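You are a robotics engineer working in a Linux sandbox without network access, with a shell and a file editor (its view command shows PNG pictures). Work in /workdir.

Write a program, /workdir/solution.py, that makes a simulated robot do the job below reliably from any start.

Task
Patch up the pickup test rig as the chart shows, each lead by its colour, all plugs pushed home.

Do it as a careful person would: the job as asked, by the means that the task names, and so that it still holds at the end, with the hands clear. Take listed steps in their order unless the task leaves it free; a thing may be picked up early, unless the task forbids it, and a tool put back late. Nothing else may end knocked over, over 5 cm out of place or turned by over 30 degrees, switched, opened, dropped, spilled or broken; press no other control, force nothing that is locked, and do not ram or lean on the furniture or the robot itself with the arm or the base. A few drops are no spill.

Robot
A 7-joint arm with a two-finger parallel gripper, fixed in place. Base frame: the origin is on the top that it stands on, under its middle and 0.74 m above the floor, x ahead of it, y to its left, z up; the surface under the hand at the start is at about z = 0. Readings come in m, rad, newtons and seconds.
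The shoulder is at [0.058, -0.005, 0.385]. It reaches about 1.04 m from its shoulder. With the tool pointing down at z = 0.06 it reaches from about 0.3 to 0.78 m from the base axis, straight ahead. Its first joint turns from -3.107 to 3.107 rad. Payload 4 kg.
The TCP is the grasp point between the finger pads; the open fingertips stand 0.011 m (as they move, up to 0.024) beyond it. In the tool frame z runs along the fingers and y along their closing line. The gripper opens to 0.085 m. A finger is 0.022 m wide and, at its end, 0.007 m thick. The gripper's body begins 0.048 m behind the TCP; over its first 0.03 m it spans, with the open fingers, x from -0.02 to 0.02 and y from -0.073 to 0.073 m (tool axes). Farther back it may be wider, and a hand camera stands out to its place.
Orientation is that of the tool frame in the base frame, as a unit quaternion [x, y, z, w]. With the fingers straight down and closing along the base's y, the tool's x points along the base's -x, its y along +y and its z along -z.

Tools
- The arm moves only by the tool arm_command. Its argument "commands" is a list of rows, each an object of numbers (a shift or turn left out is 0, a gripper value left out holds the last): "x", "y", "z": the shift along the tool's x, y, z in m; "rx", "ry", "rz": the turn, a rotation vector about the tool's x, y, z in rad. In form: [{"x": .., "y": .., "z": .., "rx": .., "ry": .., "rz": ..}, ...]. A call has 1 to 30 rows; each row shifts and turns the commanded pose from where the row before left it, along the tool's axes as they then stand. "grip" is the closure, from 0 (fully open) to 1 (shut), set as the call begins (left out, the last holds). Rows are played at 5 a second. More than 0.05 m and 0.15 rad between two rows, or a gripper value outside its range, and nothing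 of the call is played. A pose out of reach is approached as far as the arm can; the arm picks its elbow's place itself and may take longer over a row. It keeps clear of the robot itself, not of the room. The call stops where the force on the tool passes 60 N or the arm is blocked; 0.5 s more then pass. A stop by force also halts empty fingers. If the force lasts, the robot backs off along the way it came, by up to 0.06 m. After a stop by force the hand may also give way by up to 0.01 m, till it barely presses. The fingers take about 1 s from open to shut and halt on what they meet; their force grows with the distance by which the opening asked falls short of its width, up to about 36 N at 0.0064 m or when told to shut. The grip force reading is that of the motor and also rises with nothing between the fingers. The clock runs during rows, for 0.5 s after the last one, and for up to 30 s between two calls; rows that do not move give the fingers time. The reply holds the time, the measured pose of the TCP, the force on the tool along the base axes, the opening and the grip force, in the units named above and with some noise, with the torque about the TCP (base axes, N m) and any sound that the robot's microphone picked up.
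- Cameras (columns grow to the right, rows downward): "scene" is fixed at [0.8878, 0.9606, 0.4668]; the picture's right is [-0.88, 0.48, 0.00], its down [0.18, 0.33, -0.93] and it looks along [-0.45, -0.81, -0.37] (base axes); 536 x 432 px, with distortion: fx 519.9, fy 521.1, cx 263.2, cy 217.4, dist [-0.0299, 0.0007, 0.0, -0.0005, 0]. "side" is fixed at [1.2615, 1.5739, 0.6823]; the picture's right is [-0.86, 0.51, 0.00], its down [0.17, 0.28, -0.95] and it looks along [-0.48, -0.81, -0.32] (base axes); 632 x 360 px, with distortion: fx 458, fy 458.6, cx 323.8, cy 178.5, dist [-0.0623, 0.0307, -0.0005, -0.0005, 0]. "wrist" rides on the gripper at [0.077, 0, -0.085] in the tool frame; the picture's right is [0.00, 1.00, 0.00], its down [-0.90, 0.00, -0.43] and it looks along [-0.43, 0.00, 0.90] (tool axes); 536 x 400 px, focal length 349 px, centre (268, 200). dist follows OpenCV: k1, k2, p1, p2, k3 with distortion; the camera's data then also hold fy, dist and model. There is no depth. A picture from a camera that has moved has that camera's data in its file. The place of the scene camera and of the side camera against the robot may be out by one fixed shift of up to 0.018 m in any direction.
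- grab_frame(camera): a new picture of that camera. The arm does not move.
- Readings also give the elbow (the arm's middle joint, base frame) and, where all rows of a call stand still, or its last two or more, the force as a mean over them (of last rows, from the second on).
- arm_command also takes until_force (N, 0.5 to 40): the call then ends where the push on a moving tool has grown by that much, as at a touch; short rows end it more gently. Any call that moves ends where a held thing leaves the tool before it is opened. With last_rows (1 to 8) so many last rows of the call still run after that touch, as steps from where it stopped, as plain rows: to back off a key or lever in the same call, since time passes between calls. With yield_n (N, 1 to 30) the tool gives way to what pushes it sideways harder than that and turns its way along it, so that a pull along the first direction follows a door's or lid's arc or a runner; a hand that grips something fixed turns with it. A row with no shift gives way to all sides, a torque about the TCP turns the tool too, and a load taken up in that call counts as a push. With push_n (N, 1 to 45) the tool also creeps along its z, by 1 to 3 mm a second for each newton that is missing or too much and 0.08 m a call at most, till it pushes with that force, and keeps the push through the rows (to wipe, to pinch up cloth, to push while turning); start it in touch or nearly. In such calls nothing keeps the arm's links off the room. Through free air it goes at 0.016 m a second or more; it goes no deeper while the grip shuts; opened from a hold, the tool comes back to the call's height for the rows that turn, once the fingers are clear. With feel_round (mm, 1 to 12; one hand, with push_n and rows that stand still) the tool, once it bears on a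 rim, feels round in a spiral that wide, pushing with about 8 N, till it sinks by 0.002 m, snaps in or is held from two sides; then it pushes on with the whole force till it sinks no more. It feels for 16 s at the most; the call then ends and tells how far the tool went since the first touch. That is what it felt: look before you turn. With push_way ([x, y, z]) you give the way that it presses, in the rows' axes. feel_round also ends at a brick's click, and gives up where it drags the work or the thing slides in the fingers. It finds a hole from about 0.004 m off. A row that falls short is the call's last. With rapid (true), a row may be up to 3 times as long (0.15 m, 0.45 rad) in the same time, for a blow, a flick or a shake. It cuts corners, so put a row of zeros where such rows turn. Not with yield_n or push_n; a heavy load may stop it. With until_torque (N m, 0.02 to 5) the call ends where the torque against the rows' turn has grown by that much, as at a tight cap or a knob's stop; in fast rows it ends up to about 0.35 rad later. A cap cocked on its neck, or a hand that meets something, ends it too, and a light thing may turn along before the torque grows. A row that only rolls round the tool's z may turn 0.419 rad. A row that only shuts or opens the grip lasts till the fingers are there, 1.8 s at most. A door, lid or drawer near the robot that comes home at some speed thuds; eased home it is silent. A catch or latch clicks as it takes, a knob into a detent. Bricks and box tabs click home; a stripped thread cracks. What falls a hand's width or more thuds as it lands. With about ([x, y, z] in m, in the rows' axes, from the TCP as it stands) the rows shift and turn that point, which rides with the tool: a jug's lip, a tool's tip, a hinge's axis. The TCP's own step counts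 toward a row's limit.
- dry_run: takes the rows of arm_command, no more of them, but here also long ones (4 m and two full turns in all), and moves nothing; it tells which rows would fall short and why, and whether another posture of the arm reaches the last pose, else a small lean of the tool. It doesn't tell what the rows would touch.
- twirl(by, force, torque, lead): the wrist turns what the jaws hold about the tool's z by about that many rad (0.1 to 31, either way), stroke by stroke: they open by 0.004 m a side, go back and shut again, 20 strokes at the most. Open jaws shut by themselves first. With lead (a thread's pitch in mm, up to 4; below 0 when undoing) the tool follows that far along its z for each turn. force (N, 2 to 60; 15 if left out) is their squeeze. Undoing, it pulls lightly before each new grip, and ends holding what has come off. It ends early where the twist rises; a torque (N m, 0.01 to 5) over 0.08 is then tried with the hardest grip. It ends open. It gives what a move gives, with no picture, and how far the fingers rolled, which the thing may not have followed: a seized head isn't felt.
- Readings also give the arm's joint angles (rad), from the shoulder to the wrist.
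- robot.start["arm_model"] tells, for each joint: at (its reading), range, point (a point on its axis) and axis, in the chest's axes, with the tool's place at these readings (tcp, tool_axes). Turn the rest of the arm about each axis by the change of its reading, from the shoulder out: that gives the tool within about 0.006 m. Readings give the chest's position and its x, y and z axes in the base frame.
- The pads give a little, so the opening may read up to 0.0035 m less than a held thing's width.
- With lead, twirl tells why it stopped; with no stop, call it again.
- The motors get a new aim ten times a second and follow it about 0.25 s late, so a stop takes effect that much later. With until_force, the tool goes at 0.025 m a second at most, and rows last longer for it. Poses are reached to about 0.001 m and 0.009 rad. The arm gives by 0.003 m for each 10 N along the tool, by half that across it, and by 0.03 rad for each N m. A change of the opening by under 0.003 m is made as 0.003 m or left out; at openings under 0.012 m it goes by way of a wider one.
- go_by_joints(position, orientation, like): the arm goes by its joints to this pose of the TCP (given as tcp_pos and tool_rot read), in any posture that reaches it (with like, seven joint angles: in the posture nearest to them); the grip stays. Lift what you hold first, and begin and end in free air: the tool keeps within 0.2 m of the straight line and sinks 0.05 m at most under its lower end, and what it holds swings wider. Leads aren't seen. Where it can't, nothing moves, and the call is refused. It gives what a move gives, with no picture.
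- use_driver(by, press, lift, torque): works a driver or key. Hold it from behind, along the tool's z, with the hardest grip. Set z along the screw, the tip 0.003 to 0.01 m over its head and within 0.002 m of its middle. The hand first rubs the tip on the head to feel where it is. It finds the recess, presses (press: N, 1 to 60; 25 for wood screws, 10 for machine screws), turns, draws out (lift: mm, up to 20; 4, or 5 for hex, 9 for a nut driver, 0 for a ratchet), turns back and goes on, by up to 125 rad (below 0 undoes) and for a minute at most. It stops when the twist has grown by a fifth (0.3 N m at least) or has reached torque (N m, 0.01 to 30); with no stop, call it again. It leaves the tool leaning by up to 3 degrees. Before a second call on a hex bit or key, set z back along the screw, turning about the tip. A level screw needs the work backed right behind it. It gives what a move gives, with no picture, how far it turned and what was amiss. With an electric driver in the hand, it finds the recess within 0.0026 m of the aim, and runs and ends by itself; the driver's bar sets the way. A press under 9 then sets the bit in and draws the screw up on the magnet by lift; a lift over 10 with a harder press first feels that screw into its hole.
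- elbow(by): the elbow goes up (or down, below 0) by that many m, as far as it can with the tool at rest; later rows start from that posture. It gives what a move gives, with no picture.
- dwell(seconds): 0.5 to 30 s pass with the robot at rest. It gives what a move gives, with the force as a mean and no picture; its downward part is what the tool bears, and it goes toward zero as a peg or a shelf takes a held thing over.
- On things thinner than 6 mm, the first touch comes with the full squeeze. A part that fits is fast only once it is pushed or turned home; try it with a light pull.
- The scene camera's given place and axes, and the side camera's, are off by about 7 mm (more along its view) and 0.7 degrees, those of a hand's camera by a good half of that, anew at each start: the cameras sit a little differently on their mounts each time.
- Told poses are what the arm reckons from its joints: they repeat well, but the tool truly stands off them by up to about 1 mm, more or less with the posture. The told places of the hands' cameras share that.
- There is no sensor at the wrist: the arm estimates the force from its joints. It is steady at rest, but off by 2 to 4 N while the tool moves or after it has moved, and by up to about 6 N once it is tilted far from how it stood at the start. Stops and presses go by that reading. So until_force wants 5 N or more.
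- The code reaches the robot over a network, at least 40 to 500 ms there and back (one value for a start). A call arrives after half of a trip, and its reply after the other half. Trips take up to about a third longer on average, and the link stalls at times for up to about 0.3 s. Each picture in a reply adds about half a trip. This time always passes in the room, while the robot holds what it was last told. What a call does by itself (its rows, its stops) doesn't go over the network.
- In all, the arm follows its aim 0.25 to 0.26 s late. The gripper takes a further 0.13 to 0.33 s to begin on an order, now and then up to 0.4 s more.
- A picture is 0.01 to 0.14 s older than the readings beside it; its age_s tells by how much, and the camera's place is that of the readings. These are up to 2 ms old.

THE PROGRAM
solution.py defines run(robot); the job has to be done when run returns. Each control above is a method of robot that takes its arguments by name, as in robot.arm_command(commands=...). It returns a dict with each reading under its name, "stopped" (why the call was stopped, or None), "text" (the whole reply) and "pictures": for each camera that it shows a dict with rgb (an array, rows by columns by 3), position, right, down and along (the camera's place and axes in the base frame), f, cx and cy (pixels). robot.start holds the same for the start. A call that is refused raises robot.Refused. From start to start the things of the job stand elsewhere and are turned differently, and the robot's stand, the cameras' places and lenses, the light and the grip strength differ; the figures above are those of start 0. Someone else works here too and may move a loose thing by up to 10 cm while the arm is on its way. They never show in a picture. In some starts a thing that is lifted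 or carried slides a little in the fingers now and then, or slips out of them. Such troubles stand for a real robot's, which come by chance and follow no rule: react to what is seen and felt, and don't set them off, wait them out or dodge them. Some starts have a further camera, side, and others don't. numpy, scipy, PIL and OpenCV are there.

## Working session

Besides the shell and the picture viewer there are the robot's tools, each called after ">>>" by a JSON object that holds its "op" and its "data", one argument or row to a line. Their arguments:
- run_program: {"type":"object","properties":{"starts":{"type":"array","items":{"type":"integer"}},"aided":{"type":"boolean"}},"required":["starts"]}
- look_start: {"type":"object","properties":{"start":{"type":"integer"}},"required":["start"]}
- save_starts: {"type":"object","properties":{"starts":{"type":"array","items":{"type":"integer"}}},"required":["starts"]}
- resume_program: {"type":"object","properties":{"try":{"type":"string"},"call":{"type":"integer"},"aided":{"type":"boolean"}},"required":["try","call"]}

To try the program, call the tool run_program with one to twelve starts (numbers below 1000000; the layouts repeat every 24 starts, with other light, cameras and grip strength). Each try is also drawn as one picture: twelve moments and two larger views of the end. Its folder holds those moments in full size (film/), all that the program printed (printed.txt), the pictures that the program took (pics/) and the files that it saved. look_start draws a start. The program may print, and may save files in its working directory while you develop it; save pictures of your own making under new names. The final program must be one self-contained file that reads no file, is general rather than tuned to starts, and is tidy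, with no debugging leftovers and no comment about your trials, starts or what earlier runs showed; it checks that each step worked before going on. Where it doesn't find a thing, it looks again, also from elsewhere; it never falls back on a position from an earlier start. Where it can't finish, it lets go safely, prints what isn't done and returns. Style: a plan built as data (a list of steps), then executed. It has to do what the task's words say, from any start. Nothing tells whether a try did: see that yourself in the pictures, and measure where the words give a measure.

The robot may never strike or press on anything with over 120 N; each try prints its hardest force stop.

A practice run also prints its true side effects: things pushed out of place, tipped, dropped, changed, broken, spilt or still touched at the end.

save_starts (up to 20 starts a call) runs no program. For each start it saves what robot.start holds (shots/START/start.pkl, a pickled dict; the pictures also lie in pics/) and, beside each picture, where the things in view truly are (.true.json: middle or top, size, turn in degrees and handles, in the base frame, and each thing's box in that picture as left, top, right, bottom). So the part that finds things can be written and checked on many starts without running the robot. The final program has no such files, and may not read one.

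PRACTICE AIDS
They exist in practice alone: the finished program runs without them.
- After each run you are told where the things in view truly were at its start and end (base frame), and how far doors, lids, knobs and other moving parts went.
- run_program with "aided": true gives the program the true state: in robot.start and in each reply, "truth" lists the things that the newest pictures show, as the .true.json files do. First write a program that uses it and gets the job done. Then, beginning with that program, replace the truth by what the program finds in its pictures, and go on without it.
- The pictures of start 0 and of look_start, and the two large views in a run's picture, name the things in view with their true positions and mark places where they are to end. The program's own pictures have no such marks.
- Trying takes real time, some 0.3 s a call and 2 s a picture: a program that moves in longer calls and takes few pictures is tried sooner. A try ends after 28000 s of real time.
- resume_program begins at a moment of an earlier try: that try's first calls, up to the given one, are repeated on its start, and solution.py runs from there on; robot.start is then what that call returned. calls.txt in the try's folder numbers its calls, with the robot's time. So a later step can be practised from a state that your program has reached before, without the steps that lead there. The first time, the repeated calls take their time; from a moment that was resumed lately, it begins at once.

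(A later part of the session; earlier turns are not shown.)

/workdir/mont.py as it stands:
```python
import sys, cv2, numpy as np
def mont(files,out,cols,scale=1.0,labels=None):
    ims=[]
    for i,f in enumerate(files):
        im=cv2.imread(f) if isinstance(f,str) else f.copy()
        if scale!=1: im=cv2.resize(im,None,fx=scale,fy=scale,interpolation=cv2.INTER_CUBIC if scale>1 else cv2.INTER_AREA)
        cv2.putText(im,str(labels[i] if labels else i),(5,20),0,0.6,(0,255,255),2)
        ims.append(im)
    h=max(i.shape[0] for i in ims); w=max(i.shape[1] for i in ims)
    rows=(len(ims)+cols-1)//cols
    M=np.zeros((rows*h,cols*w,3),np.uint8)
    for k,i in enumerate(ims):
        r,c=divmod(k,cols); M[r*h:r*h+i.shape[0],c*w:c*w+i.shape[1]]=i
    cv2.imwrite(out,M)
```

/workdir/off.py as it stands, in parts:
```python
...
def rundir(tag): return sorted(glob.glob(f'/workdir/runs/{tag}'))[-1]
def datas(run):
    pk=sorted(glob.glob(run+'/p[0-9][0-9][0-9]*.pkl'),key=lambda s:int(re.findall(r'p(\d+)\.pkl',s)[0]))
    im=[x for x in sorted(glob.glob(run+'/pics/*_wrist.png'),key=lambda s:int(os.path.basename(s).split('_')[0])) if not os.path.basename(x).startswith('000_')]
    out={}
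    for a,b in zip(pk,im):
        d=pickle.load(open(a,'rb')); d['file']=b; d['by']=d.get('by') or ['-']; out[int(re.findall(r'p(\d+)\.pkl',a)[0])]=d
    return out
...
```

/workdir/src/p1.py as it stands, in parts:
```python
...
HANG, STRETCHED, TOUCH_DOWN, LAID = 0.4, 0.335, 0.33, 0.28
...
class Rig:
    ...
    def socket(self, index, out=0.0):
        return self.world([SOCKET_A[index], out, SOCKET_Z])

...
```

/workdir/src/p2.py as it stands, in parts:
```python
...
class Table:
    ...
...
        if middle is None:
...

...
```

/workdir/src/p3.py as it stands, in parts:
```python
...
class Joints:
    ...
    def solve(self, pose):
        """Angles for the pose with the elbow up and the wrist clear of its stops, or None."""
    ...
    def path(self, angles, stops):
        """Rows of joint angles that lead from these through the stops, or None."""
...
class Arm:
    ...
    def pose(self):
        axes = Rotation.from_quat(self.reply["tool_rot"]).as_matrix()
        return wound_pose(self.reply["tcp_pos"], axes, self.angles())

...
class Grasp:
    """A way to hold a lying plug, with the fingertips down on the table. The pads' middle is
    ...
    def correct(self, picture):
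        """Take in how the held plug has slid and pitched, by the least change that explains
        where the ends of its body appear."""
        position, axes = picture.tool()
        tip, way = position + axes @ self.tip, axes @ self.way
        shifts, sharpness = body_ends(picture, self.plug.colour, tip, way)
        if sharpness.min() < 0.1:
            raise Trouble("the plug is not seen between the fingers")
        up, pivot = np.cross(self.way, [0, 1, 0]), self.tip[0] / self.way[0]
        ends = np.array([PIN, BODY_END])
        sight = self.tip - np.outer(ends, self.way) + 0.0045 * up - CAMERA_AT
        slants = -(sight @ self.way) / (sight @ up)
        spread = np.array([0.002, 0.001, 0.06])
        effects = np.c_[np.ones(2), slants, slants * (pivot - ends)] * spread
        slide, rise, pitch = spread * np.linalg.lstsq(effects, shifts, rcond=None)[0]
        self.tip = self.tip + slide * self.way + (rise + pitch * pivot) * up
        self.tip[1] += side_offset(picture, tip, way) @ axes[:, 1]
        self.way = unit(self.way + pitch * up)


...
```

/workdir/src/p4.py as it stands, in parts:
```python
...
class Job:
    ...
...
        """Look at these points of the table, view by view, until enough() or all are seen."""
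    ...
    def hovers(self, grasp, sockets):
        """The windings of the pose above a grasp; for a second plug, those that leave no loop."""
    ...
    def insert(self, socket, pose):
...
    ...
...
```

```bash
                grasp.cost += 0.5 * ramp(-margin, -0.015, 0) + REGRASP * flipped
                grasps.append(grasp)
    for grasp in sorted(grasps, key=lambda grasp: grasp.cost):
        if best and grasp.cost >= best.cost:
            break
        clear = rig.clearance([grasp.pose, hover_of(grasp.pose)], grasp.opening).min()
        if clear < 0.004:
            continue
        grasp.cost += clutter(table, grasp) + 0.5 * ramp(-clear, -0.012, -0.004)
        if grasp.direct and not (best and grasp.cost >= best.cost):
            costs = [cost for socket in sockets for cost, _ in insertions(rig, grasp, socket)]
            cost = min(costs, default=np.inf) + 1.5 * ramp(-grasp.hold, -0.6, -0.2)
            grasp.cost += min(cost, REGRASP)
            grasp.direct = cost < REGRASP
        if not best or grasp.cost < best.cost:
            best = grasp
    return best


'''
p3=p3[:a]+new+p3[b:]
p3=p3.replace("for share in np.linspace(0, 1, 6)[:-1]:","for share in (0.0, 0.25, 0.5, 0.75):")
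p3+='''

def resting_poses(table, grasp, start, anchor):
    """Poses that lay the held plug where it is easy to take again, the best first.
    The anchor is where the cord leaves the lead's other plug, if that sits in its socket."""
    rig, poses, costs = table.rig, [], []
    spots = table.spots()
    base = (3 * ramp(-table.at(spots, table.room()), -0.06, -0.015)
            + 3 * ramp(-rig.distance(spots + 0.06 * UP), -0.11, -0.04)
            + 3 * ramp(-reach_margin(np.c_[spots + FINGER_TIP * UP, 0 * spots]), -0.06, 0)
            + 3 * np.linalg.norm((spots - start[:3])[:, :2], axis=1))
    for swing in np.arange(-3, 3.1, 0.5):
        axes = turn(z=start[3] + swing - grasp.pose[3]) @ axes_of(grasp.pose)
        tried = shifted(pose_of(UP * grasp.pose[2], axes, start[3] + swing), spots)
        cost = base + 0.2 * abs(swing)
        usable = (reach_margin(tried) > 0.005) & (np.abs(twist_of(tried) + np.pi) < np.pi)
        if anchor is not None:
            chords = spots - anchor
            usable &= np.linalg.norm(chords, axis=1) < CORD - 0.04
            cost += 1 - unit(chords) @ axes @ grasp.way
        poses += list(tried[usable])
        costs += list(cost[usable])
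    return [poses[k] for k in np.argsort(costs)[:60:4]]


def order_of_leads(table, wiring):
    """The colours in the order in which the leads are least in one another's way."""
    def hindrance(first, later):
        a, d, _ = table.rig.local(table.points[table.cells == table.CODES[later]]).T
        near = np.exp(-((a - SOCKET_A[wiring[first]].mean()) / 0.18) ** 2 - (d / 0.3) ** 2) * (d > 0)
        return near.sum() / (1 + len(near)) + 0.6 * table.lies_over(later, first)

    costs = {pair: hindrance(*pair) for pair in itertools.permutations(wiring, 2)}
    return min(itertools.permutations(wiring),
               key=lambda order: sum(costs[pair] for pair in itertools.combinations(order, 2)))
'''
open('src/p3.py','w').write(p3)

p1=open('src/p1.py').read()
p1=p1.replace("    return pose + np.r_[by, 0, 0, 0]","    return pose + np.concatenate([by, np.zeros_like(by)], -1)")
p1=p1.replace("HOVER, STAND_OFF = 0.06, 0.009","HOVER, STAND_OFF, TRAVEL = 0.06, 0.008, 0.11\nREGRASP = 1.1")
open('src/p1.py','w').write(p1)

p2=open('src/p2.py').read()
a=p2.index('def body_ends('); b=p2.index('def side_offset(')
p2=p2[:a]+'''def body_ends(picture, colour, tip, way):
    """For a plug that should have this tip and way: by how much the front and the rear end of
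    its body appear shifted along it, and how sharp they are."""
    hue = (0.5 if colour == "white" else 0.15, *HUES[colour])
    tint = np.ascontiguousarray(picture.tones @ unit(np.array(hue, np.float32)))
    side = unit(np.cross(picture.position - tip, way))
    axes = np.array([way, side, np.cross(way, side)])
    shifts = np.arange(-0.009, 0.009, 0.0001)
    rim = np.array([-0.0035, -0.0028, 0.0028, 0.0035])
    front = np.c_[np.full(4, 0.0005 - PIN), rim, np.sqrt(BODY_RADIUS ** 2 - rim ** 2)]
    rear = grid([-BODY_END - 0.0002], [-0.001, 0.0, 0.001], [0.0042])
    found = []
    for edge, inward in ((front, -1), (rear, 1)):
        points = tip + edge @ axes + shifts[:, None, None] * way
        step = sum(picture.sample(tint, points + inward * gap * way).mean(1)
                   - picture.sample(tint, points - inward * gap * way).mean(1)
                   for gap in (0.0003, 0.0007, 0.0012)) / 3
        found.append((shifts[step.argmax()], step.max()))
    return np.array(found).T


def seat_of(picture, rig, socket, colour):
    """By how much a plug of this colour stands out of the socket; None if it isn't there."""
    way = heading(rig.yaw)
    (shift, _), (sharpness, _) = body_ends(picture, colour, rig.socket(socket, -PIN), way)
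    body = grid(np.linspace(-0.002, 0.002, 3), np.linspace(0.003, 0.014, 6) - shift, [0.005])
    share = picture.sample(picture.colour(colour), rig.socket(socket) + body @ rig.axes).mean()
    return -shift if sharpness > 0.1 and share > 0.4 else None


'''+p2[b:]
a=p2.index('    def covered(self'); 
p2=p2[:a]+'''    def lies_over(self, upper, lower):
        """The share of their crossings at which one lead lies over the other."""
        def near(colour):
            labels, _ = ndimage.label(self.cells == self.CODES[colour], np.ones((3, 3)))
            long = (np.bincount(labels.ravel())[labels] > 45) & (labels > 0)
            return ndimage.binary_dilation(long, iterations=3)

        labels, crossings = ndimage.label(near(upper) & near(lower))
        count = 0
        for middle in ndimage.center_of_mass(labels > 0, labels, range(1, crossings + 1)):
            a, d = np.rint(middle).astype(int)
            core = self.cells[a - 1:a + 2, d - 1:d + 2]
            count += (core == self.CODES[upper]).sum() > (core == self.CODES[lower]).sum()
        return count / max(crossings, 1)

    def spots(self, middle=None, radius=0.0):
        """Points spread over the open table, or over its part round a middle."""
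        spots = self.rig.world(grid(np.arange(-0.56, 0.57, 0.02), np.arange(-0.12, 0.41, 0.02), [0]))
        spots = spots[self.rig.distance(spots + 0.005 * UP) > 0.01]
        if middle is None:
            return spots
        return spots[np.linalg.norm((spots - middle)[:, :2], axis=1) < radius]

    def room(self):
        """For each cell, how far it is to anything but bare table."""
        taken = ndimage.binary_opening(self.cells == self.OTHER, iterations=2)
        taken |= (self.cells > self.OTHER) | (self.cells == self.UNSEEN) | ~self.free
        for socket in self.rig.filled:
            taken |= np.linalg.norm(self.points - self.rig.socket(socket, 0.08), axis=-1) < 0.08
        taken[[0, -1]] = taken[:, [0, -1]] = True
        return ndimage.distance_transform_edt(~taken) * self.CELL
'''
open('src/p2.py','w').write(p2)
E
cat > src/p4.py <<'E'


# ---------------------------------------------------------------- the job

class Job:
    def __init__(self, robot):
        self.robot, self.arm = robot, Arm(robot)
        self.mount, self.wood = np.zeros(6), None
        self.rig = self.table = self.held = self.spot = None
        self.wiring, self.failures = {}, []

    # Looking and getting about.

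    def picture(self):
        data = self.robot.grab_frame(camera="wrist")["pictures"]["wrist"]
        picture = Picture(data, self.mount, self.wood)
        self.wood = picture.wood
        return picture

    def view(self):
        picture = self.picture()
        picture.hide_fingers(self.arm.width())
        return picture

    def path(self, stops, start=None, allowed=None):
        """A clear path of joint angles through the stops, or None."""
        arm = self.arm
        path = arm.joints.path(arm.angles() if start is None else start, stops)
        if path is None:
            return None
        poses = arm.joints.poses(path)
        clear = self.rig.clearance(poses, max(arm.opening, arm.width()))
        lowest = min(TRAVEL, poses[0, 2], poses[-1, 2]) - 0.015
        if clear.min() < min(0.015, *(clear[[0, -1]] - 0.002)) or poses[:, 2].min() < lowest:
            return None
        return path if allowed is None or allowed(poses) else None

    def travel(self, goals, height=TRAVEL, allowed=None):
        """Go through free air to the first of the goals that can be reached; returns its index."""
        for index, goal in enumerate(goals):
            for stops in routes(self.arm.aim, goal, height):
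                path = self.path(stops, allowed=allowed)
                if path is not None and self.arm.go(path):
                    return index
        raise Trouble("no clear way leads there")

    def nearest(self, pose):
        """The pose in each of its windings, the one with the least turning first."""
        return sorted(windings(pose), key=lambda other: abs(other[3] - self.arm.aim[3]))

    def stand_at(self, a, d, z, swing=0.0, tilt=0.0, height=TRAVEL):
        """Face the rig from this place, turned by the swing as far as the last joint allows."""
        pose = within_reach(pose_of(self.rig.world([a, d, z]), hand_axes(self.rig.yaw, tilt)))
        goals = [within_twist(goal + [0, 0, 0, swing, 0, 0]) for goal in self.nearest(pose)]
        self.travel(goals, height)

    def scan(self, points, height, enough, views):
        """Look at these points of the table, view by view, until enough() or all are seen."""
        for _ in range(views):
            goals = best_view(self.rig, points, height, self.arm.aim)[:6] if len(points) else []
            if not goals:
                break
            self.travel(goals)
            self.table.update(self.view())
            if enough():
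                return True
            points = points[~self.table.at(points, self.table.fresh)]
        return False

    # The rig and the chart.

    def locate_rig(self):
        arm = self.arm
        pictures = [Picture(data) for data in self.robot.start["pictures"].values()]
        arm.follow([shifted(arm.aim, UP * max(0.01, 0.41 - arm.aim[2]))], step=0.03)
        lookouts = itertools.cycle(np.r_[0.42 * heading(way)[:2], 0.43, way - np.pi, 0, 0]
                                   for way in (0.0, 0.9, 1.8, -0.9, -1.8))
        row = None
        for attempt in range(12):
            guess = row if row is not None else find_rig(pictures)
            if guess is None or (row is None and attempt % 2):
                arm.go(arm.joints.path(arm.angles(), [next(lookouts)]))
            else:
                self.rig = Rig(*guess)
                self.stand_at(0, 0.13, 0.41, height=0.41)
            pictures.append(self.view())
            row, count = find_socket_row(pictures[-1])
            if count == len(SOCKET_A) and rig_match(pictures[-1], row[None])[0] > 8:
                self.rig = Rig(*row)
                return self.measure_rig(pictures[-1])
        raise Trouble("the rig was not found")

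    def measure_rig(self, overview):
        """Find the rig's exact place, and the camera's on the hand, from near the sockets."""
        rig, pictures = self.rig, [overview]
        sightings = [(overview, sight_holes(overview, rig, 0.003))]
        for a, z, swing in ((-0.12, 0.11, -0.6), (0.0, 0.2, 0.0), (0.12, 0.11, 0.6)):
            self.stand_at(a, 0.06, z, swing)
            pictures.append(self.view())
            holes = sight_holes(pictures[-1], rig, 0.012 if len(sightings) == 1 else 0.006)
            if len(holes) > 1:
                sightings.append((pictures[-1], holes))
                self.mount, misfit = calibrate(sightings, rig)
        if len(sightings) < 3 or misfit > 2:
            raise Trouble("the sockets could not be measured")
        self.table = Table(rig)
        for picture in pictures:
            picture.set_mount(self.mount)
            self.table.update(picture)

    def read_chart(self):
        for a, d, z, tilt in ((0, 0.0, 0.38, 0.78), (0, 0.04, 0.36, 0.9), (0.06, -0.02, 0.42, 0.7),
                              (-0.06, 0.02, 0.38, 0.8)):
            self.stand_at(a, d, z, tilt=tilt)
            self.wiring = read_chart(self.view(), self.rig) or {}
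            if self.wiring:
                return
        raise Trouble("the chart could not be read")

    def survey(self):
        def unseen():
            return spots[self.table.at(spots) == Table.UNSEEN]

        spots = self.table.spots()
        self.scan(unseen(), 0.47, lambda: len(unseen()) < 0.06 * len(spots), views=5)

    def open_sockets(self, colour):
        return [socket for socket in self.wiring[colour] if socket not in self.rig.filled]

    def filled_socket(self, colour):
        """The socket that has one of the lead's plugs in it, or None."""
        return next((socket for socket in self.wiring[colour] if socket in self.rig.filled), None)

    # Taking a plug.

    def search(self, colour):
        """Look for the lead's loose plugs, first where they were left and then everywhere."""
        def found():
            return len(self.table.of_colour(colour)) > 0

        table, socket = self.table, self.filled_socket(colour)
        if self.spot is not None and self.scan(table.spots(self.spot, 0.13), 0.36, found, views=2):
            return True
        spots = table.spots() if socket is None else table.spots(self.rig.socket(socket), CORD + 0.12)
        return self.scan(spots, 0.47, found, views=5) or self.scan(spots, 0.3, found, views=9)

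    def close_in(self, colour):
        """Hover over a plug of the lead until a fresh picture confirms a grasp of it.
        Returns the grasp, or None if no plug lies so that it can be taken."""
        def cost(grasp):
            gaps = [np.linalg.norm(grasp.plug.middle - spot) for spot in self.failures]
            return grasp.cost + sum(gap < 0.015 for gap in gaps) - 0.4 * (grasp.plug in table.latest)

        arm, table, sockets = self.arm, self.table, self.open_sockets(colour)
        searched = False
        for _ in range(7):
            grasps = [best_grasp(table, plug, sockets) for plug in table.of_colour(colour)]
            grasp = min(filter(None, grasps), key=cost, default=None)
            if grasp is None:
                if searched and grasps:
                    break
                table.forget(colour)
                searched = self.search(colour)
                if not searched:
                    break
                continue
            if len(sockets) == 1 and cost(grasp) > 3.5:
                break
            self.spot, hovers = grasp.plug.middle, self.hovers(grasp, sockets)
            off = min((hover - arm.aim for hover in hovers), key=lambda off: abs(off[3]))
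            if (grasp.plug in table.latest and np.linalg.norm(off[:3]) < 0.025
                    and np.linalg.norm(off[3:]) < 0.35):
                grasp.pose[3] = arm.aim[3] + wrap(grasp.pose[3] - arm.aim[3])
                return grasp
            arm.grip(OPENINGS[0])
            self.travel(hovers)
            table.update(self.view())
        return None

    def hovers(self, grasp, sockets):
        """The windings of the pose above a grasp; for a second plug, those that leave no loop."""
        hovers = self.nearest(hover_of(grasp.pose))
        if len(sockets) == 1 and grasp.direct:
            pair = self.filled_socket(grasp.plug.colour), sockets[0]
            ends = windings(insertions(self.rig, grasp, sockets[0])[0][1])
            hovers.sort(key=lambda hover: round(min(
                swing_cost(self.rig, pair, hover, end) for end in ends)))
        return hovers

    def touch_down(self, pose):
        """Come down along the fingers until they touch; returns how far short of the pose."""
        arm, down = self.arm, axes_of(pose)[:, 2]
        arm.follow([drawn_back(pose, 0.03), drawn_back(pose, 0.014)])
        for _ in range(2):
            arm.press((drawn_back(pose, -0.004) - arm.aim)[:3], force=7)
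            gap = (pose - arm.pose())[:3] @ down
            if gap < 0.0025:
                break
        return gap

    def take(self, grasp):
        """Set the fingertips down on the table on both sides of the plug, and grip it."""
        arm = self.arm
        self.failures.append(grasp.plug.middle)
        arm.grip(grasp.opening)
        if self.touch_down(grasp.pose) > 0.007:
            raise Trouble("something lies in the fingers' way")
        grasp.note_hold(arm.pose())
        self.close_on(grasp)
        self.failures.pop()
        self.table.forget(grasp.plug.colour)
        arm.follow([hover_of(grasp.pose)])
        self.check_hold()
        if grasp.direct:
            grasp.correct(self.picture())

    def close_on(self, grasp):
        self.arm.grip(0.0)
        self.check_hold()
        self.held = grasp

    def check_hold(self):
        if abs(self.arm.width() - 2 * BODY_RADIUS) > 0.0017:
            raise Trouble("the plug is not in the fingers as it should be")

    def take_at_socket(self, socket, out=0.0):
        """Grip a plug that stands in its socket."""
        rig, way = self.rig, heading(self.rig.yaw)
        lying = Plug(rig.filled[socket], UP * BODY_RADIUS, way)
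        grasps = [Grasp(lying, tilt, 0.0, 0.033, RELEASE) for tilt in (0.0, 0.17, -0.17, 0.35)]
        options = [(cost + grasp.cost, grasp, shifted(pose, (PIN - out) * way))
                   for grasp in grasps for cost, pose in insertions(rig, grasp, socket)]
        if not options:
            raise Trouble("the plug cannot be reached in its socket")
        _, grasp, pose = min(options, key=lambda option: option[0])
        self.arm.grip(RELEASE + 0.002)
        self.travel(self.nearest(hover_of(pose)))
        pose[3] = self.arm.aim[3] + wrap(pose[3] - self.arm.aim[3])
        self.arm.follow([drawn_back(pose, 0.02)])
        self.arm.press((pose - self.arm.aim)[:3], force=8, step=0.003)
        self.close_on(grasp)

    def unplug(self, socket):
        arm, way = self.arm, heading(self.rig.yaw)
        self.take_at_socket(socket)
        arm.press(-0.04 * way, force=35, step=0.003)
        self.check_hold()
        del self.rig.filled[socket]
        arm.follow([drawn_back(arm.aim, 0.05)])
        self.held.correct(self.picture())

    # Carrying.

    def hang(self):
        """Lift the held plug until the lead hangs free."""
        arm, rig = self.arm, self.rig
        spots = self.table.spots()
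        tops = shifted(np.r_[HANG * UP, arm.aim[3], 0, 0], spots)
        costs = (np.linalg.norm((spots - arm.aim[:3])[:, :2], axis=1)
                 + 0.2 * ramp(-rig.distance(spots + 0.08 * UP), -0.09, 0)
                 + 0.2 * ramp(-reach_margin(tops), 0, 0.15))
        self.travel(within_twist(within_reach(tops[np.argsort(costs)[:40:4]])), height=0)
        self.check_hold()

    def lay_towards_socket(self):
        """Lay the hanging plug down in the open on the held one's way to a socket.
        Returns the socket and the pose at its mouth."""
        def hangs_clear(poses):
            below = poses[:, None, :3] - (STRETCHED + 0.01) * UP + ring
            return rig.solid_distance(below).min() > 0 and stand_distance(below).min() > -0.03

        arm, rig, grasp = self.arm, self.rig, self.held
        ring = 0.08 * np.array([heading(yaw) for yaw in np.arange(8) * np.pi / 4])
        pair = self.wiring[grasp.plug.colour]
        ways_in = {socket: insertions(rig, grasp, socket)[:2] for socket in pair}
        options = [(cost + extra + 0.03 * abs(end[3] - arm.aim[3]), socket, way, end)
                   for cost, socket, way in landings(self.table, pair)
                   for extra, insertion in ways_in[socket] for end in windings(insertion)]
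        for _, socket, way, end in sorted(options, key=lambda option: option[0])[:40]:
            foot = rig.socket(socket, PLUG_END) * [1, 1, 0]
            above, *arc = laying_legs(foot + TOUCH_DOWN * way, approach_of(rig, end))
            start = arm.joints.solve(above)
            if start is not None and self.path(arc, start) is not None:
                low = self.path([above], allowed=hangs_clear) is not None
                self.travel([above], height=0 if low else HANG + 0.09)
                self.spot, path = foot + LAID * way, self.path(arc)
                if path is not None and arm.go(path):
                    return socket, end
        raise Trouble("there is no place to lay the lead")

    def slack(self):
        """A test of poses: whether the held plug leaves the cord slack to the plugged one."""
        def span(poses):
            boots = poses[..., :3] + axes_of(poses) @ (grasp.tip - PLUG_END * grasp.way)
            return np.linalg.norm(boots - self.rig.socket(socket, PLUG_END - PIN), axis=-1)

        grasp = self.held
        socket = self.filled_socket(grasp.plug.colour)
        if socket is None:
            return None
        limit = max(CORD - 0.04, span(self.arm.aim) + 0.008)
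        return lambda poses: span(poses).max() < limit

    def swing_to_socket(self, socket):
        """Bring the second plug near its socket; returns the socket and the pose at its mouth."""
        rig, pair = self.rig, (self.filled_socket(self.held.plug.colour), socket)
        options = [(cost + 2 * swing_cost(rig, pair, self.arm.aim, end), end)
                   for cost, insertion in insertions(rig, self.held, socket)[:3]
                   for end in windings(insertion)]
        ends = [end for _, end in sorted(options, key=lambda option: option[0])]
        return socket, ends[self.travel([approach_of(rig, end) for end in ends], 0.09, self.slack())]

    def put_down(self):
        """Lay the held plug on an open part of the table."""
        grasp = self.held
        socket = self.filled_socket(grasp.plug.colour)
        anchor = None if socket is None else self.rig.socket(socket, PLUG_END - PIN)
        poses = [pose for pose in resting_poses(self.table, grasp, self.arm.aim, anchor)
                 if self.rig.clearance([pose, hover_of(pose)], RELEASE).min() > 0.01]
        pose = poses[self.travel([hover_of(pose) for pose in poses], 0.09, self.slack())]
        self.spot = pose[:3]
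        self.touch_down(pose)
        self.let_go()
        self.table.update(self.view())

    def let_go(self):
        arm = self.arm
        arm.relax()
        arm.grip(max(RELEASE, arm.opening))
        self.held = None
        if arm.aim[2] < TRAVEL:
            arm.follow([drawn_back(arm.aim, HOVER)], step=0.015)

    # Plugging in.

    def pin_at(self, socket):
        """The held pin's tip in the rig's axes, counted from the socket's mouth."""
        pose = self.arm.pose()
        return self.rig.axes @ (pose[:3] + axes_of(pose) @ self.held.tip - self.rig.socket(socket))

    def insert(self, socket, pose):
        """Feel for the socket with the pin, at the likeliest places first, and go into it."""
        arm, rig, way = self.arm, self.rig, heading(self.rig.yaw)
        offsets = grid(np.arange(-10, 11), [0], np.arange(-14, 15)) * 0.0005
        chance = np.exp(-0.5 * ((offsets / [0.0012, 1, 0.002]) ** 2).sum(1))
        catch = np.exp(-(np.linalg.norm(offsets[:, None] - offsets, axis=-1) / 0.0018) ** 4)
        self.spot = rig.socket(socket, 0.08)
        self.check_hold()
        arm.follow([shifted(pose, -(STAND_OFF + 0.006) * way)])
        for _ in range(7):
            self.check_hold()
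            self.held.correct(self.picture())
            options = [(cost + 2 * np.linalg.norm((other - pose)[4:]), other)
                       for cost, other in insertions(rig, self.held, socket)]
            if not options:
                raise Trouble("the plug has turned too far in the fingers")
            pose = min(options, key=lambda option: option[0])[1]
            pose[3] = arm.aim[3] + wrap(pose[3] - arm.aim[3])
            arm.settle(shifted(pose, offsets[(catch @ chance).argmax()] @ rig.axes - STAND_OFF * way))
            arm.heard = ""
            arm.press((STAND_OFF + 0.022) * way, force=9)
            pin = self.pin_at(socket)
            if "snap" in arm.heard or pin[1] < -0.004:
                return
            chance *= 1 - 0.9 * catch[np.linalg.norm(offsets - pin * [1, 0, 1], axis=1).argmin()]
            arm.follow([shifted(arm.pose(), -(STAND_OFF + 0.003) * way)])
        raise Trouble("the pin does not find its socket")

    def push_home(self, socket):
        """Push the plug until it snaps in; if the fingers slide, push it by its shoulder."""
        arm, grasp, way = self.arm, self.held, heading(self.rig.yaw)
        if "snap" not in arm.heard:
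            arm.press(0.028 * way, force=24)
        if "snap" not in arm.heard:
            arm.relax()
            self.check_hold()
            grasp.correct(self.picture())
            shoulder = grasp.tip - BODY_END * grasp.way
            self.held = None
            arm.grip(0.0155)
            arm.follow([shifted(arm.aim, axes_of(arm.aim) @ ((shoulder - [-0.012, 0, 0.015]) * [1, 0, 1]))])
            arm.grip(0.0)
            arm.press(0.032 * way, force=35)
        self.let_go()
        out = seat_of(self.picture(), self.rig, socket, grasp.plug.colour)
        if out is None and "snap" not in arm.heard:
            self.rig.filled.pop(socket, None)
            raise Trouble("the plug did not stay in its socket")
        self.rig.filled[socket] = grasp.plug.colour

    # The steps of the plan.

    def plug_in(self, colour, count):
        """Go on until this many of the lead's plugs are in."""
        for _ in range(5):
            if len(self.open_sockets(colour)) <= 2 - count:
                self.spot = self.spot if count == 1 else None
                return
            grasp = self.close_in(colour)
            if grasp is not None:
                self.take(grasp)
            elif self.filled_socket(colour) is not None:
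                self.unplug(self.filled_socket(colour))
            else:
                raise Trouble("no plug of the lead lies where it can be taken")
            sockets = self.open_sockets(colour)
            if not self.held.direct:
                self.put_down()
                continue
            if len(sockets) == 2:
                self.hang()
                socket, pose = self.lay_towards_socket()
            else:
                socket, pose = self.swing_to_socket(*sockets)
            spot = self.spot
            self.insert(socket, pose)
            self.push_home(socket)
            self.spot = spot
        if len(self.open_sockets(colour)) > 2 - count:
            raise Trouble("the plug keeps having to be taken again")

    def seats(self, sockets):
        """By how much the plugs stand out of these neighbouring sockets, by the best of up to
        two views; None for a plug that isn't there."""
        seats = dict.fromkeys(sockets)
        for d, z in ((0.02, 0.16), (0.0, 0.13)):
            self.stand_at(SOCKET_A[sockets].mean(), d, z)
            picture = self.view()
            for socket in sockets:
                outs = seats[socket], seat_of(picture, self.rig, socket, self.rig.filled[socket])
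                seats[socket] = min((out for out in outs if out is not None), default=None)
            if all(out is not None and out < HOME for out in seats.values()):
                break
        return seats

    def inspect(self):
        """Look at each plug in the rig, and push home any that stands out."""
        for group in np.arange(len(SOCKET_A)).reshape(3, -1):
            sockets = [int(socket) for socket in group if socket in self.rig.filled]
            for socket, out in (self.seats(sockets) if sockets else {}).items():
                if out is None:
                    self.table.forget(self.rig.filled.pop(socket))
                elif out >= HOME:
                    self.take_at_socket(socket, out)
                    self.arm.heard = ""
                    self.push_home(socket)

    def retire(self):
        self.stand_at(0, 0.1, 0.3)

    def recover(self):
        """Get the hand empty and clear after a step has gone wrong."""
        if self.held is not None:
            self.spot = self.arm.pose()[:3]
            self.table.forget(self.held.plug.colour)
            if self.arm.width() > 0.003 and self.held.plug.colour not in self.full_leads():
                with contextlib.suppress(Trouble):
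                    self.arm.relax()
                    if self.arm.aim[2] < 0.08:
                        back = -0.02 * heading(self.rig.yaw) * (self.arm.aim[2] > 0.045)
                        self.arm.follow([shifted(self.arm.aim, back), shifted(self.arm.aim, back + 0.04 * UP)])
                    return self.put_down()
        with contextlib.suppress(Trouble):
            self.let_go()

    def full_leads(self):
        return [colour for colour in self.wiring if not self.open_sockets(colour)]


def execute(job, plan):
    """Run the steps (name, arguments) in turn, each up to TRIES times; tells whether all worked."""
    worked = True
    for name, *arguments in plan:
        for _ in range(TRIES):
            try:
                getattr(job, name)(*arguments)
                break
            except Trouble as trouble:
                print(name, *arguments, "-", trouble)
                job.recover()
        else:
            worked = False
    return worked


def run(robot):
    job = Job(robot)
    for step in [("locate_rig",), ("read_chart",)]:
        if not execute(job, [step]):
            print("Not done: no lead is plugged in.")
            return
    execute(job, [("survey",)])
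    order = order_of_leads(job.table, job.wiring)
    patching = [("plug_in", colour, count) for colour in order for count in (1, 2)]
    for _ in range(3):
        execute(job, patching + [("inspect",)])
        if len(job.full_leads()) == len(order):
            break
    execute(job, [("retire",)])
    left = [colour for colour in order if job.open_sockets(colour)]
    print("Not done: " + ", ".join(left) if left else "All leads are plugged in.")
E
python3 - <<'E'
p1=open('/workdir/src/p1.py').read()
p1=p1.replace("import itertools\n","import contextlib\nimport itertools\n").replace("REGRASP = 1.1","REGRASP, HOME, TRIES = 1.1, 0.002, 4")
open('/workdir/src/p1.py','w').write(p1)
d=open('/workdir/src/dev.py').read()
d=d.replace('''            r = getattr(s.r, name)(**k)
''','''            try: r = getattr(s.r, name)(**k)
            except s.r.Refused as e:
                log("    #%d REFUSED" % s.n, name, str(e)[:300], np.round(k.get("position", []), 3), np.round(k.get("like", []), 2)); raise
''')
d=d.replace('''len(k.get("commands", [])), _loc''','''len(k.get("commands", [])), _loc''')
d=d.replace('''x.tilt, np.round(x.pose[4:], 2), x.opening, x.hold, x.cost, np.round(x.tip, 4))''','''np.arctan2(x.way[2], abs(x.way[0])), np.round(x.pose[4:], 2), x.opening, x.hold, x.cost, np.round(x.tip, 4)) + ("" if x.direct else " INDIRECT")''')
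a=d.index('for _n in "locate_rig')
d=d[:a]+'''for _n in "locate_rig measure_rig read_chart survey plug_in close_in search take hang lay_towards_socket swing_to_socket insert push_home let_go recover unplug take_at_socket put_down inspect retire".split(): _wrap(Job, _n)
for _n in "pin_at touch_down seats".split(): _wrap(Job, _n, False)
for _n in "find_rig find_socket_row seat_of read_chart order_of_leads".split(): _wrap(None, _n, False)
_corr = Grasp.correct
def _corr2(self, picture):
    t, w = self.tip.copy(), self.way.copy(); _corr(self, picture)
    log(" " * _D[0] + "= correct d=%s tip=%s tilt %.3f -> %.3f" % (np.round((self.tip - t) * 1e3, 1), np.round(self.tip * 1e3, 1), np.arctan2(w[2], -w[0]), np.arctan2(self.way[2], -self.way[0])))
Grasp.correct = _corr2
_cal = calibrate
def calibrate(s, rig):
    r = _cal(s, rig); log("  = calibrate", [len(x[1]) for x in s], np.round(r[0] * 1e3, 1), "%.2f" % r[1], rig.origin[:2], "%.4f" % rig.yaw); return r
_run = run
def run(robot):
    _run(robot); log("END real %.0f" % (_time.time() - _T0))
'''
d=d.replace('''    if isinstance(x, dict) and len(x) and not isinstance(next(iter(x)), str): return "d%d" % len(x)''','''    if isinstance(x, dict) and len(x) and not isinstance(next(iter(x)), str): return " ".join("%s:%s" % (k, _fmt(v)) for k, v in x.items())''')
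open('/workdir/src/dev.py','w').write(d)
E
./build.sh dev && cat > t3.py <<'E'
from off import *
# seat_of on old post-release pictures, and correct() on old insertion pictures
for run in ['010_start0','010_start12','010_start18']:
    D=datas(rundir(run)); prev=None
    for k,d in D.items():
        if d['rig'] is None: continue
        p=pic(d,hide=False); rig=rig_of(d)
        if d['by'][0]=='insert' and d['held'] is None:
            print(run,k,{s:(None if (o:=S.seat_of(p,rig,s,c)) is None else round(o*1e3,1)) for s,c in rig.filled.items() if abs(rig.local(p.position)[0]-S.SOCKET_A[s])<0.01})
        if d['by'][0]=='insert' and prev['by'][0]=='take' and d['held']:
            g=S.Grasp.__new__(S.Grasp); g.plug=S.Plug(d['held'][0],np.zeros(3),np.zeros(3)); g.tip=d['held'][1]*[1,0,1]; g.way=S.unit(d['held'][2]*[1,0,1]); t=g.tip.copy(); o=[]
            for _ in range(2):
                g.correct(p); o.append((np.round((g.tip-t)*1e3,1).tolist(), round(float(np.arctan2(g.way[2],-g.way[0])),3)))
            print('   ',k,o)
        prev=d
    d=list(D.values())[-1]; p=pic(d); rig=rig_of(d)
    print('last',{s:(None if (o:=S.seat_of(p,rig,s,c)) is None else round(o*1e3,1)) for s,c in rig.filled.items()})
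E
python3 t3.py
```

```text
    45 [([-0.4, 0.8, -0.5], -0.011), ([-0.5, 0.8, -0.3], -0.007)]
010_start0 55 {5: np.float64(0.5)}
    75 [([0.9, 0.8, -1.7], -0.059), ([0.5, 0.8, -1.3], -0.045)]
010_start0 85 {9: np.float64(4.0)}
    105 [([-0.4, 0.9, -0.9], -0.027), ([-0.6, 0.9, -0.2], -0.006)]
010_start0 115 {7: np.float64(0.0)}
    137 [([-0.0, 0.8, -0.3], -0.013), ([-0.2, 0.8, -0.0], -0.005)]
    187 [([1.5, 0.8, 0.8], 0.014), ([1.5, 0.8, 1.0], 0.022)]
010_start0 197 {3: np.float64(0.6)}
    216 [([-0.6, 0.8, 0.5], 0.002), ([-0.5, 0.8, -0.3], -0.021)]
010_start0 226 {8: np.float64(-0.1)}
    245 [([1.7, 0.9, 0.0], -0.002), ([1.7, 0.9, 0.0], -0.002)]
    293 [([-0.6, 0.9, -0.3], -0.092), ([-0.8, 0.9, 0.0], -0.083)]
010_start0 303 {1: np.float64(5.4)}
last {5: np.float64(0.7), 9: np.float64(4.0), 7: np.float64(0.4), 3: np.float64(0.2), 8: np.float64(3.8), 1: np.float64(4.7)}
    61 [([-0.1, 1.4, -3.4], -0.093), ([-0.6, 1.5, -2.8], -0.073)]
010_start12 82 {1: np.float64(6.4)}
    102 [([-0.9, 1.5, -1.0], -0.033), ([-1.4, 1.5, 0.0], -0.004)]
010_start12 112 {4: np.float64(1.1)}
    131 [([0.4, 1.5, -2.5], -0.072), ([0.1, 1.5, -1.8], -0.053)]
010_start12 152 {5: np.float64(0.9)}
    171 [([0.1, 1.5, -2.0], -0.064), ([-0.3, 1.5, -1.0], -0.037)]
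010_start12 181 {9: np.float64(0.0)}
last {1: None, 4: None, 5: None, 9: None}
    47 [([0.8, -0.7, -0.4], -0.011), ([0.6, -0.7, 0.4], 0.01)]
010_start18 56 {8: np.float64(0.9)}
    79 [([0.8, -0.7, 1.0], -0.075), ([0.9, -0.7, 0.7], -0.084)]
    127 [([0.2, -0.7, 0.0], 0.001), ([0.2, -0.7, 0.0], 0.001)]
010_start18 137 {10: np.float64(1.2)}
    160 [([0.1, -0.6, 0.5], 0.014), ([0.1, -0.6, 0.6], 0.018)]
    213 [([0.5, -0.7, -0.7], -0.024), ([0.3, -0.7, -0.6], -0.02)]
010_start18 223 {9: np.float64(0.9)}
    245 [([0.9, -0.7, -0.2], -0.018), ([0.7, -0.7, 0.1], -0.009)]
    304 [([-0.9, -0.6, 0.2], 0.009), ([-0.9, -0.6, 0.5], 0.016)]
last {8: None, 10: None, 9: None}
```

```bash
cd /workdir && python3 - <<'E'
def sub(f,a,b,n=1):
    s=open(f).read(); assert a in s,(f,a); open(f,'w').write(s.replace(a,b))
sub('src/p3.py','''        slide, rise, pitch = spread * np.linalg.lstsq(effects, shifts, rcond=None)[0]
''','''        weights = np.linalg.solve(effects @ effects.T + 0.00025 ** 2 * np.eye(2), shifts)
        slide, rise, pitch = spread * (weights @ effects)
''')
sub('src/p1.py','1.1, 0.002, 4','1.1, 0.0025, 4')
sub('src/p4.py','''        self.spot = rig.socket(socket, 0.08)
''','')
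sub('src/p4.py','''                self.spot = self.spot if count == 1 else None
''','')
sub('src/p4.py','''            spot = self.spot
            self.insert(socket, pose)
            self.push_home(socket)
            self.spot = spot
''','''            self.insert(socket, pose)
            self.push_home(socket)
''')
sub('src/p4.py','''        self.rig = self.table = self.held = self.spot = None
        self.wiring, self.failures = {}, []''','''        self.rig = self.table = self.held = None
        self.wiring, self.spots, self.failures = {}, {}, []''')
sub('src/p4.py','''        if self.spot is not None and self.scan(table.spots(self.spot, 0.13), 0.36, found, views=2):
            return True''','''        if colour in self.spots and self.scan(table.spots(self.spots[colour], 0.13), 0.36, found, 2):
            return True''')
sub('src/p4.py','''            self.spot, hovers = grasp.plug.middle, self.hovers(grasp, sockets)''','''            self.spots[colour], hovers = grasp.plug.middle, self.hovers(grasp, sockets)''')
sub('src/p4.py','''                self.spot, path = foot + LAID * way, self.path(arc)''','''                self.spots[grasp.plug.colour], path = foot + LAID * way, self.path(arc)''')
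sub('src/p4.py','''        self.spot = pose[:3]
''','''        self.spots[grasp.plug.colour] = pose[:3]
''')
sub('src/p4.py','''            self.spot = self.arm.pose()[:3]
''','''            self.spots[self.held.plug.colour] = self.arm.pose()[:3]
''')
E
cat > sub.py <<'E'
def sub(f,a,b):
    f='/workdir/src/'+f+'.py'; s=open(f).read(); assert s.count(a)==1,(f,s.count(a),a); open(f,'w').write(s.replace(a,b))
def cut(f,a,b,new):
    f='/workdir/src/'+f+'.py'; s=open(f).read(); i=s.index(a); j=s.index(b,i) if b else len(s); open(f,'w').write(s[:i]+new+s[j:])
E
./build.sh dev
```

```text
(no output)
```

>>> {"op": "run_program", "data": {
  "starts": [0,18]
}}

```text
start 0: the program ran to its end; ended at 90 s after 103 calls; force stops 0; side effects: none; picture: runs/012_start0/film.png
truly, at the start (base frame, m): white patch lead middle [0.512, 0.418, 0.003]; white plug middle [0.45, 0.343, 0.006], turned 175.0 degrees; white plug middle [0.485, 0.324, 0.006], turned -155.0 degrees; red patch lead middle [0.22, 0.036, 0.003]; red plug middle [0.266, 0.121, 0.006], turned -146.0 degrees; red plug middle [0.297, 0.095, 0.006], turned 158.0 degrees; yellow patch lead middle [0.608, 0.386, 0.003]; yellow plug middle [0.542, 0.315, 0.006], turned -160.0 degrees; yellow plug middle [0.576, 0.295, 0.006], turned 178.0 degrees; blue patch lead middle [0.259, -0.016, 0.003]; blue plug middle [0.338, 0.04, 0.006], turned 134.0 degrees; blue plug middle [0.354, 0.003, 0.006], turned -80.0 degrees; green patch lead middle [0.862, 0.344, 0.003]; green plug middle [0.776, 0.299, 0.006], turned 153.0 degrees; green plug middle [0.802, 0.268, 0.006], turned -177.0 degrees; purple patch lead middle [0.262, -0.222, 0.003]
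truly, at the end (base frame, m): white patch lead middle [0.512, 0.418, 0.003]; white plug middle [0.45, 0.343, 0.006], turned 175.0 degrees; white plug middle [0.485, 0.324, 0.006], turned -155.0 degrees; red patch lead middle [0.22, 0.036, 0.003]; red plug middle [0.266, 0.121, 0.006], turned -146.0 degrees; red plug middle [0.297, 0.095, 0.006], turned 158.0 degrees; yellow patch lead middle [0.608, 0.386, 0.003]; yellow plug middle [0.542, 0.315, 0.006], turned -160.0 degrees; yellow plug middle [0.576, 0.295, 0.006], turned 178.0 degrees; blue patch lead middle [0.259, -0.016, 0.003]; blue plug middle [0.338, 0.04, 0.006], turned 134.0 degrees; blue plug middle [0.354, 0.003, 0.006], turned -80.0 degrees; green patch lead middle [0.862, 0.344, 0.003]; green plug middle [0.776, 0.299, 0.006], turned 153.0 degrees; green plug middle [0.802, 0.268, 0.006], turned -177.0 degrees; purple patch lead middle [0.262, -0.222, 0.003]
locate_rig - the rig was not found
locate_rig - the rig was not found
locate_rig - the rig was not found
locate_rig - the rig was not found
Not done: no lead is plugged in.

start 18: the program ran to its end; ended at 47 s after 32 calls; force stops 0; side effects: none; picture: runs/012_start18/film.png
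truly, at the start (base frame, m): white patch lead middle [0.169, 0.157, 0.003]; white plug middle [0.155, 0.061, 0.006], turned -153.0 degrees; white plug middle [0.195, 0.064, 0.006], turned -123.0 degrees; red patch lead middle [0.121, -0.386, 0.003]; red plug middle [0.159, -0.298, 0.006], turned -111.0 degrees; red plug middle [0.192, -0.321, 0.006], turned 163.0 degrees; yellow patch lead middle [0.261, 0.264, 0.003]; yellow plug middle [0.251, 0.168, 0.006], turned -123.0 degrees; yellow plug middle [0.291, 0.172, 0.006], turned -144.0 degrees; blue patch lead middle [0.266, -0.504, 0.003]; blue plug middle [0.23, -0.414, 0.006], turned -152.0 degrees; blue plug middle [0.269, -0.407, 0.006], turned -1.0 degrees; green patch lead middle [0.428, 0.283, 0.003]; green plug middle [0.395, 0.192, 0.006], turned -165.0 degrees; green plug middle [0.434, 0.186, 0.006], turned -135.0 degrees; purple patch lead middle [0.381, -0.516, 0.003]
truly, at the end (base frame, m): white patch lead middle [0.169, 0.157, 0.003]; white plug middle [0.155, 0.061, 0.006], turned -153.0 degrees; white plug middle [0.195, 0.064, 0.006], turned -123.0 degrees; red patch lead middle [0.121, -0.386, 0.003]; red plug middle [0.159, -0.298, 0.006], turned -111.0 degrees; red plug middle [0.192, -0.321, 0.006], turned 163.0 degrees; yellow patch lead middle [0.261, 0.264, 0.003]; yellow plug middle [0.251, 0.168, 0.006], turned -123.0 degrees; yellow plug middle [0.291, 0.172, 0.006], turned -144.0 degrees; blue patch lead middle [0.266, -0.504, 0.003]; blue plug middle [0.23, -0.414, 0.006], turned -152.0 degrees; blue plug middle [0.269, -0.407, 0.006], turned -1.0 degrees; green patch lead middle [0.428, 0.283, 0.003]; green plug middle [0.395, 0.192, 0.006], turned -165.0 degrees; green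 plug middle [0.434, 0.186, 0.006], turned -135.0 degrees; purple patch lead middle [0.381, -0.516, 0.003]
locate_rig - no clear way leads there
locate_rig - no clear way leads there
locate_rig - no clear way leads there
locate_rig - no clear way leads there
Not done: no lead is plugged in.
```

```bash
cd /workdir && head -24 runs/012_start0/log.txt | cut -c1-220; echo; head -24 runs/012_start18/log.txt | cut -c1-260
```

```text
> locate_rig ()
    #1 t=1 n=4 adz=[0.5412, 0.0351, 0.4101] F=[0.4, 1.9, 0.2] w=0.0853 q=[-0.5, 0.6, -1.0, 1.3, 0.5, 1.5, 2.7]  
 = find_rig ((_, _, _)) [0.5176, 0.0806, 5.5167]
    #2 t=7 n=0 adz=[0.0001, 0.1302, 0.4101] F=[0.7, 1.6, 2.0] w=0.0853 q=[0.4, 0.2, -0.0, 1.6, 0.0, 1.3, 1.9]  
    #3 picture ['locate_rig']
 = find_socket_row (_) ([0.5883, 0.1514, -0.7919], 8)
    #4 t=9 n=0 adz=[0.0001, 0.1298, 0.409] F=[0.7, 2.3, -0.7] w=0.0853 q=[0.5, 0.5, -0.0, 1.2, 0.0, 1.4, 1.8]  
    #5 picture ['locate_rig']
 = find_socket_row (_) ([0.5832, 0.1468, -0.7891], 8)
    #6 t=10 n=0 adz=[0.0, 0.1296, 0.4099] F=[1.9, 2.5, -0.1] w=0.0853 q=[0.5, 0.4, -0.0, 1.3, 0.0, 1.4, 1.8]  
    #7 picture ['locate_rig']
 = find_socket_row (_) ([0.5829, 0.1473, -0.7896], 8)
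    #8 t=11 n=0 adz=[0.0004, 0.1302, 0.41] F=[1.9, 2.1, 0.0] w=0.0853 q=[0.5, 0.4, -0.0, 1.3, 0.0, 1.4, 1.8]  
    #9 picture ['locate_rig']
 = find_socket_row (_) ([0.5841, 0.1467, -0.7862], 8)
    #10 t=12 n=0 adz=[-0.0001, 0.1303, 0.4103] F=[1.5, 2.1, -0.2] w=0.0853 q=[0.5, 0.4, -0.0, 1.3, 0.0, 1.4, 1.8]  
    #11 picture ['locate_rig']
 = find_socket_row (_) ([0.5831, 0.1469, -0.7894], 8)
    #12 t=13 n=0 adz=[-0.0002, 0.1295, 0.4102] F=[1.5, 2.1, -0.2] w=0.0853 q=[0.5, 0.4, -0.0, 1.3, 0.0, 1.4, 1.8]  
    #13 picture ['locate_rig']
 = find_socket_row (_) ([0.5831, 0.1468, -0.7892], 8)
    #14 t=14 n=0 adz=[-0.0003, 0.1297, 0.4102] F=[1.5, 2.1, -0.2] w=0.0853 q=[0.5, 0.4, -0.0, 1.3, 0.0, 1.4, 1.8]  
    #15 picture ['locate_rig']
 = find_socket_row (_) ([0.5829, 0.1468, -0.7892], 8)

> locate_rig ()
    #1 t=2 n=6 adz=[0.5334, -0.1042, 0.4104] F=[0.3, 2.9, 1.1] w=0.0851 q=[0.3, 0.5, 0.9, 1.3, -0.4, 1.5, -2.6]  
 = find_rig ((_, _, _)) [0.345, -0.091, 6.2563]
    #2 t=7 n=0 adz=[0.0339, -0.025, 0.4286] F=[0.8, 0.8, -0.1] w=0.0851 q=[-0.2, 0.1, 0.4, 1.7, -0.2, 1.4, -2.6]  
    #3 REFUSED go_by_joints it found no way there; nothing moved [ 0.215 -0.088  0.41 ] [-0.82 -0.32 -0.19  2.09 -0.06  1.36 -2.52]
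    #4 t=10 n=0 adz=[0.0053, -0.0827, 0.4098] F=[0.3, 1.1, 0.4] w=0.0851 q=[0.4, 0.2, 0.9, 1.7, -0.2, 1.3, -2.7]  
    #5 t=13 n=0 adz=[0.0089, -0.0284, 0.4052] F=[1.3, 0.1, -0.1] w=0.0851 q=[-0.1, 0.1, 0.3, 1.8, -0.1, 1.3, -2.7]  
    #6 t=15 n=0 adz=[0.0028, 0.0234, 0.4103] F=[0.4, 2.2, -0.2] w=0.0851 q=[-0.7, -0.1, -0.3, 1.9, -0.0, 1.3, -2.8]  
    #7 REFUSED go_by_joints it found no way there; nothing moved [ 0.215 -0.088  0.41 ] [-0.82 -0.32 -0.19  2.09 -0.06  1.36 -2.52]
    #8 t=19 n=0 adz=[0.0078, -0.1895, 0.44] F=[-0.1, 2.0, 1.5] w=0.0851 q=[0.2, 0.5, 0.8, 1.2, -0.3, 1.6, -2.6]  
    #9 REFUSED go_by_joints it found no way there; nothing moved [ 0.215 -0.088  0.44 ] [-0.82 -0.33 -0.18  2.   -0.06  1.47 -2.52]
    #10 t=21 n=0 adz=[0.005, -0.0824, 0.4403] F=[-0.2, 2.0, 1.1] w=0.0851 q=[0.4, 0.2, 0.9, 1.6, -0.2, 1.4, -2.7]  
    #11 t=24 n=0 adz=[0.0129, -0.0279, 0.4362] F=[-0.6, 2.4, 1.3] w=0.0851 q=[-0.2, 0.1, 0.2, 1.7, -0.1, 1.4, -2.7]  
    #12 t=26 n=0 adz=[0.0028, 0.0238, 0.4401] F=[-0.1, 1.2, 1.3] w=0.0851 q=[-0.8, -0.1, -0.4, 1.8, -0.0, 1.4, -2.8]  
    #13 REFUSED go_by_joints it found no way there; nothing moved [ 0.215 -0.088  0.44 ] [-0.82 -0.33 -0.18  2.   -0.06  1.47 -2.52]
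! locate_rig no clear way leads there
> recover ()
 > let_go ()
    #14 t=27 n=1 adz=[0.0029, 0.0236, 0.44] F=[-0.1, 1.2, 1.4] w=0.0851 q=[-0.8, -0.1, -0.4, 1.8, -0.0, 1.4, -2.8]  
> locate_rig ()
    #15 t=28 n=2 adz=[0.0028, 0.0236, 0.4501] F=[-1.5, 1.4, 1.2] w=0.0851 q=[-0.8, -0.1, -0.4, 1.8, -0.0, 1.4, -2.8]  
 = find_rig ((_, _, _)) [0.345, -0.091, 6.2563]
    #16 REFUSED go_by_joints it found no way there; nothing moved [ 0.215 -0.088  0.41 ] [-0.82 -0.32 -0.19  2.09 -0.06  1.36 -2.52]
    #17 REFUSED go_by_joints it found no way there; nothing moved [ 0.286 -0.091  0.437] [-1.16 -0.19 -0.61  1.89 -0.1   1.41 -2.59]
```

```bash
cd /workdir && python3 -c "
from off import *
D=datas(rundir('012_start0'))
ims=[cv2.imread(D[k]['file']) for k in (3,5)]
ims+=[cv2.imread(f) for f in sorted(glob.glob('shots/*/pics/000_side.png'))[:2]]
mont(ims,'tmp/m.png',2,1)
"
```

```text
(no output)
```

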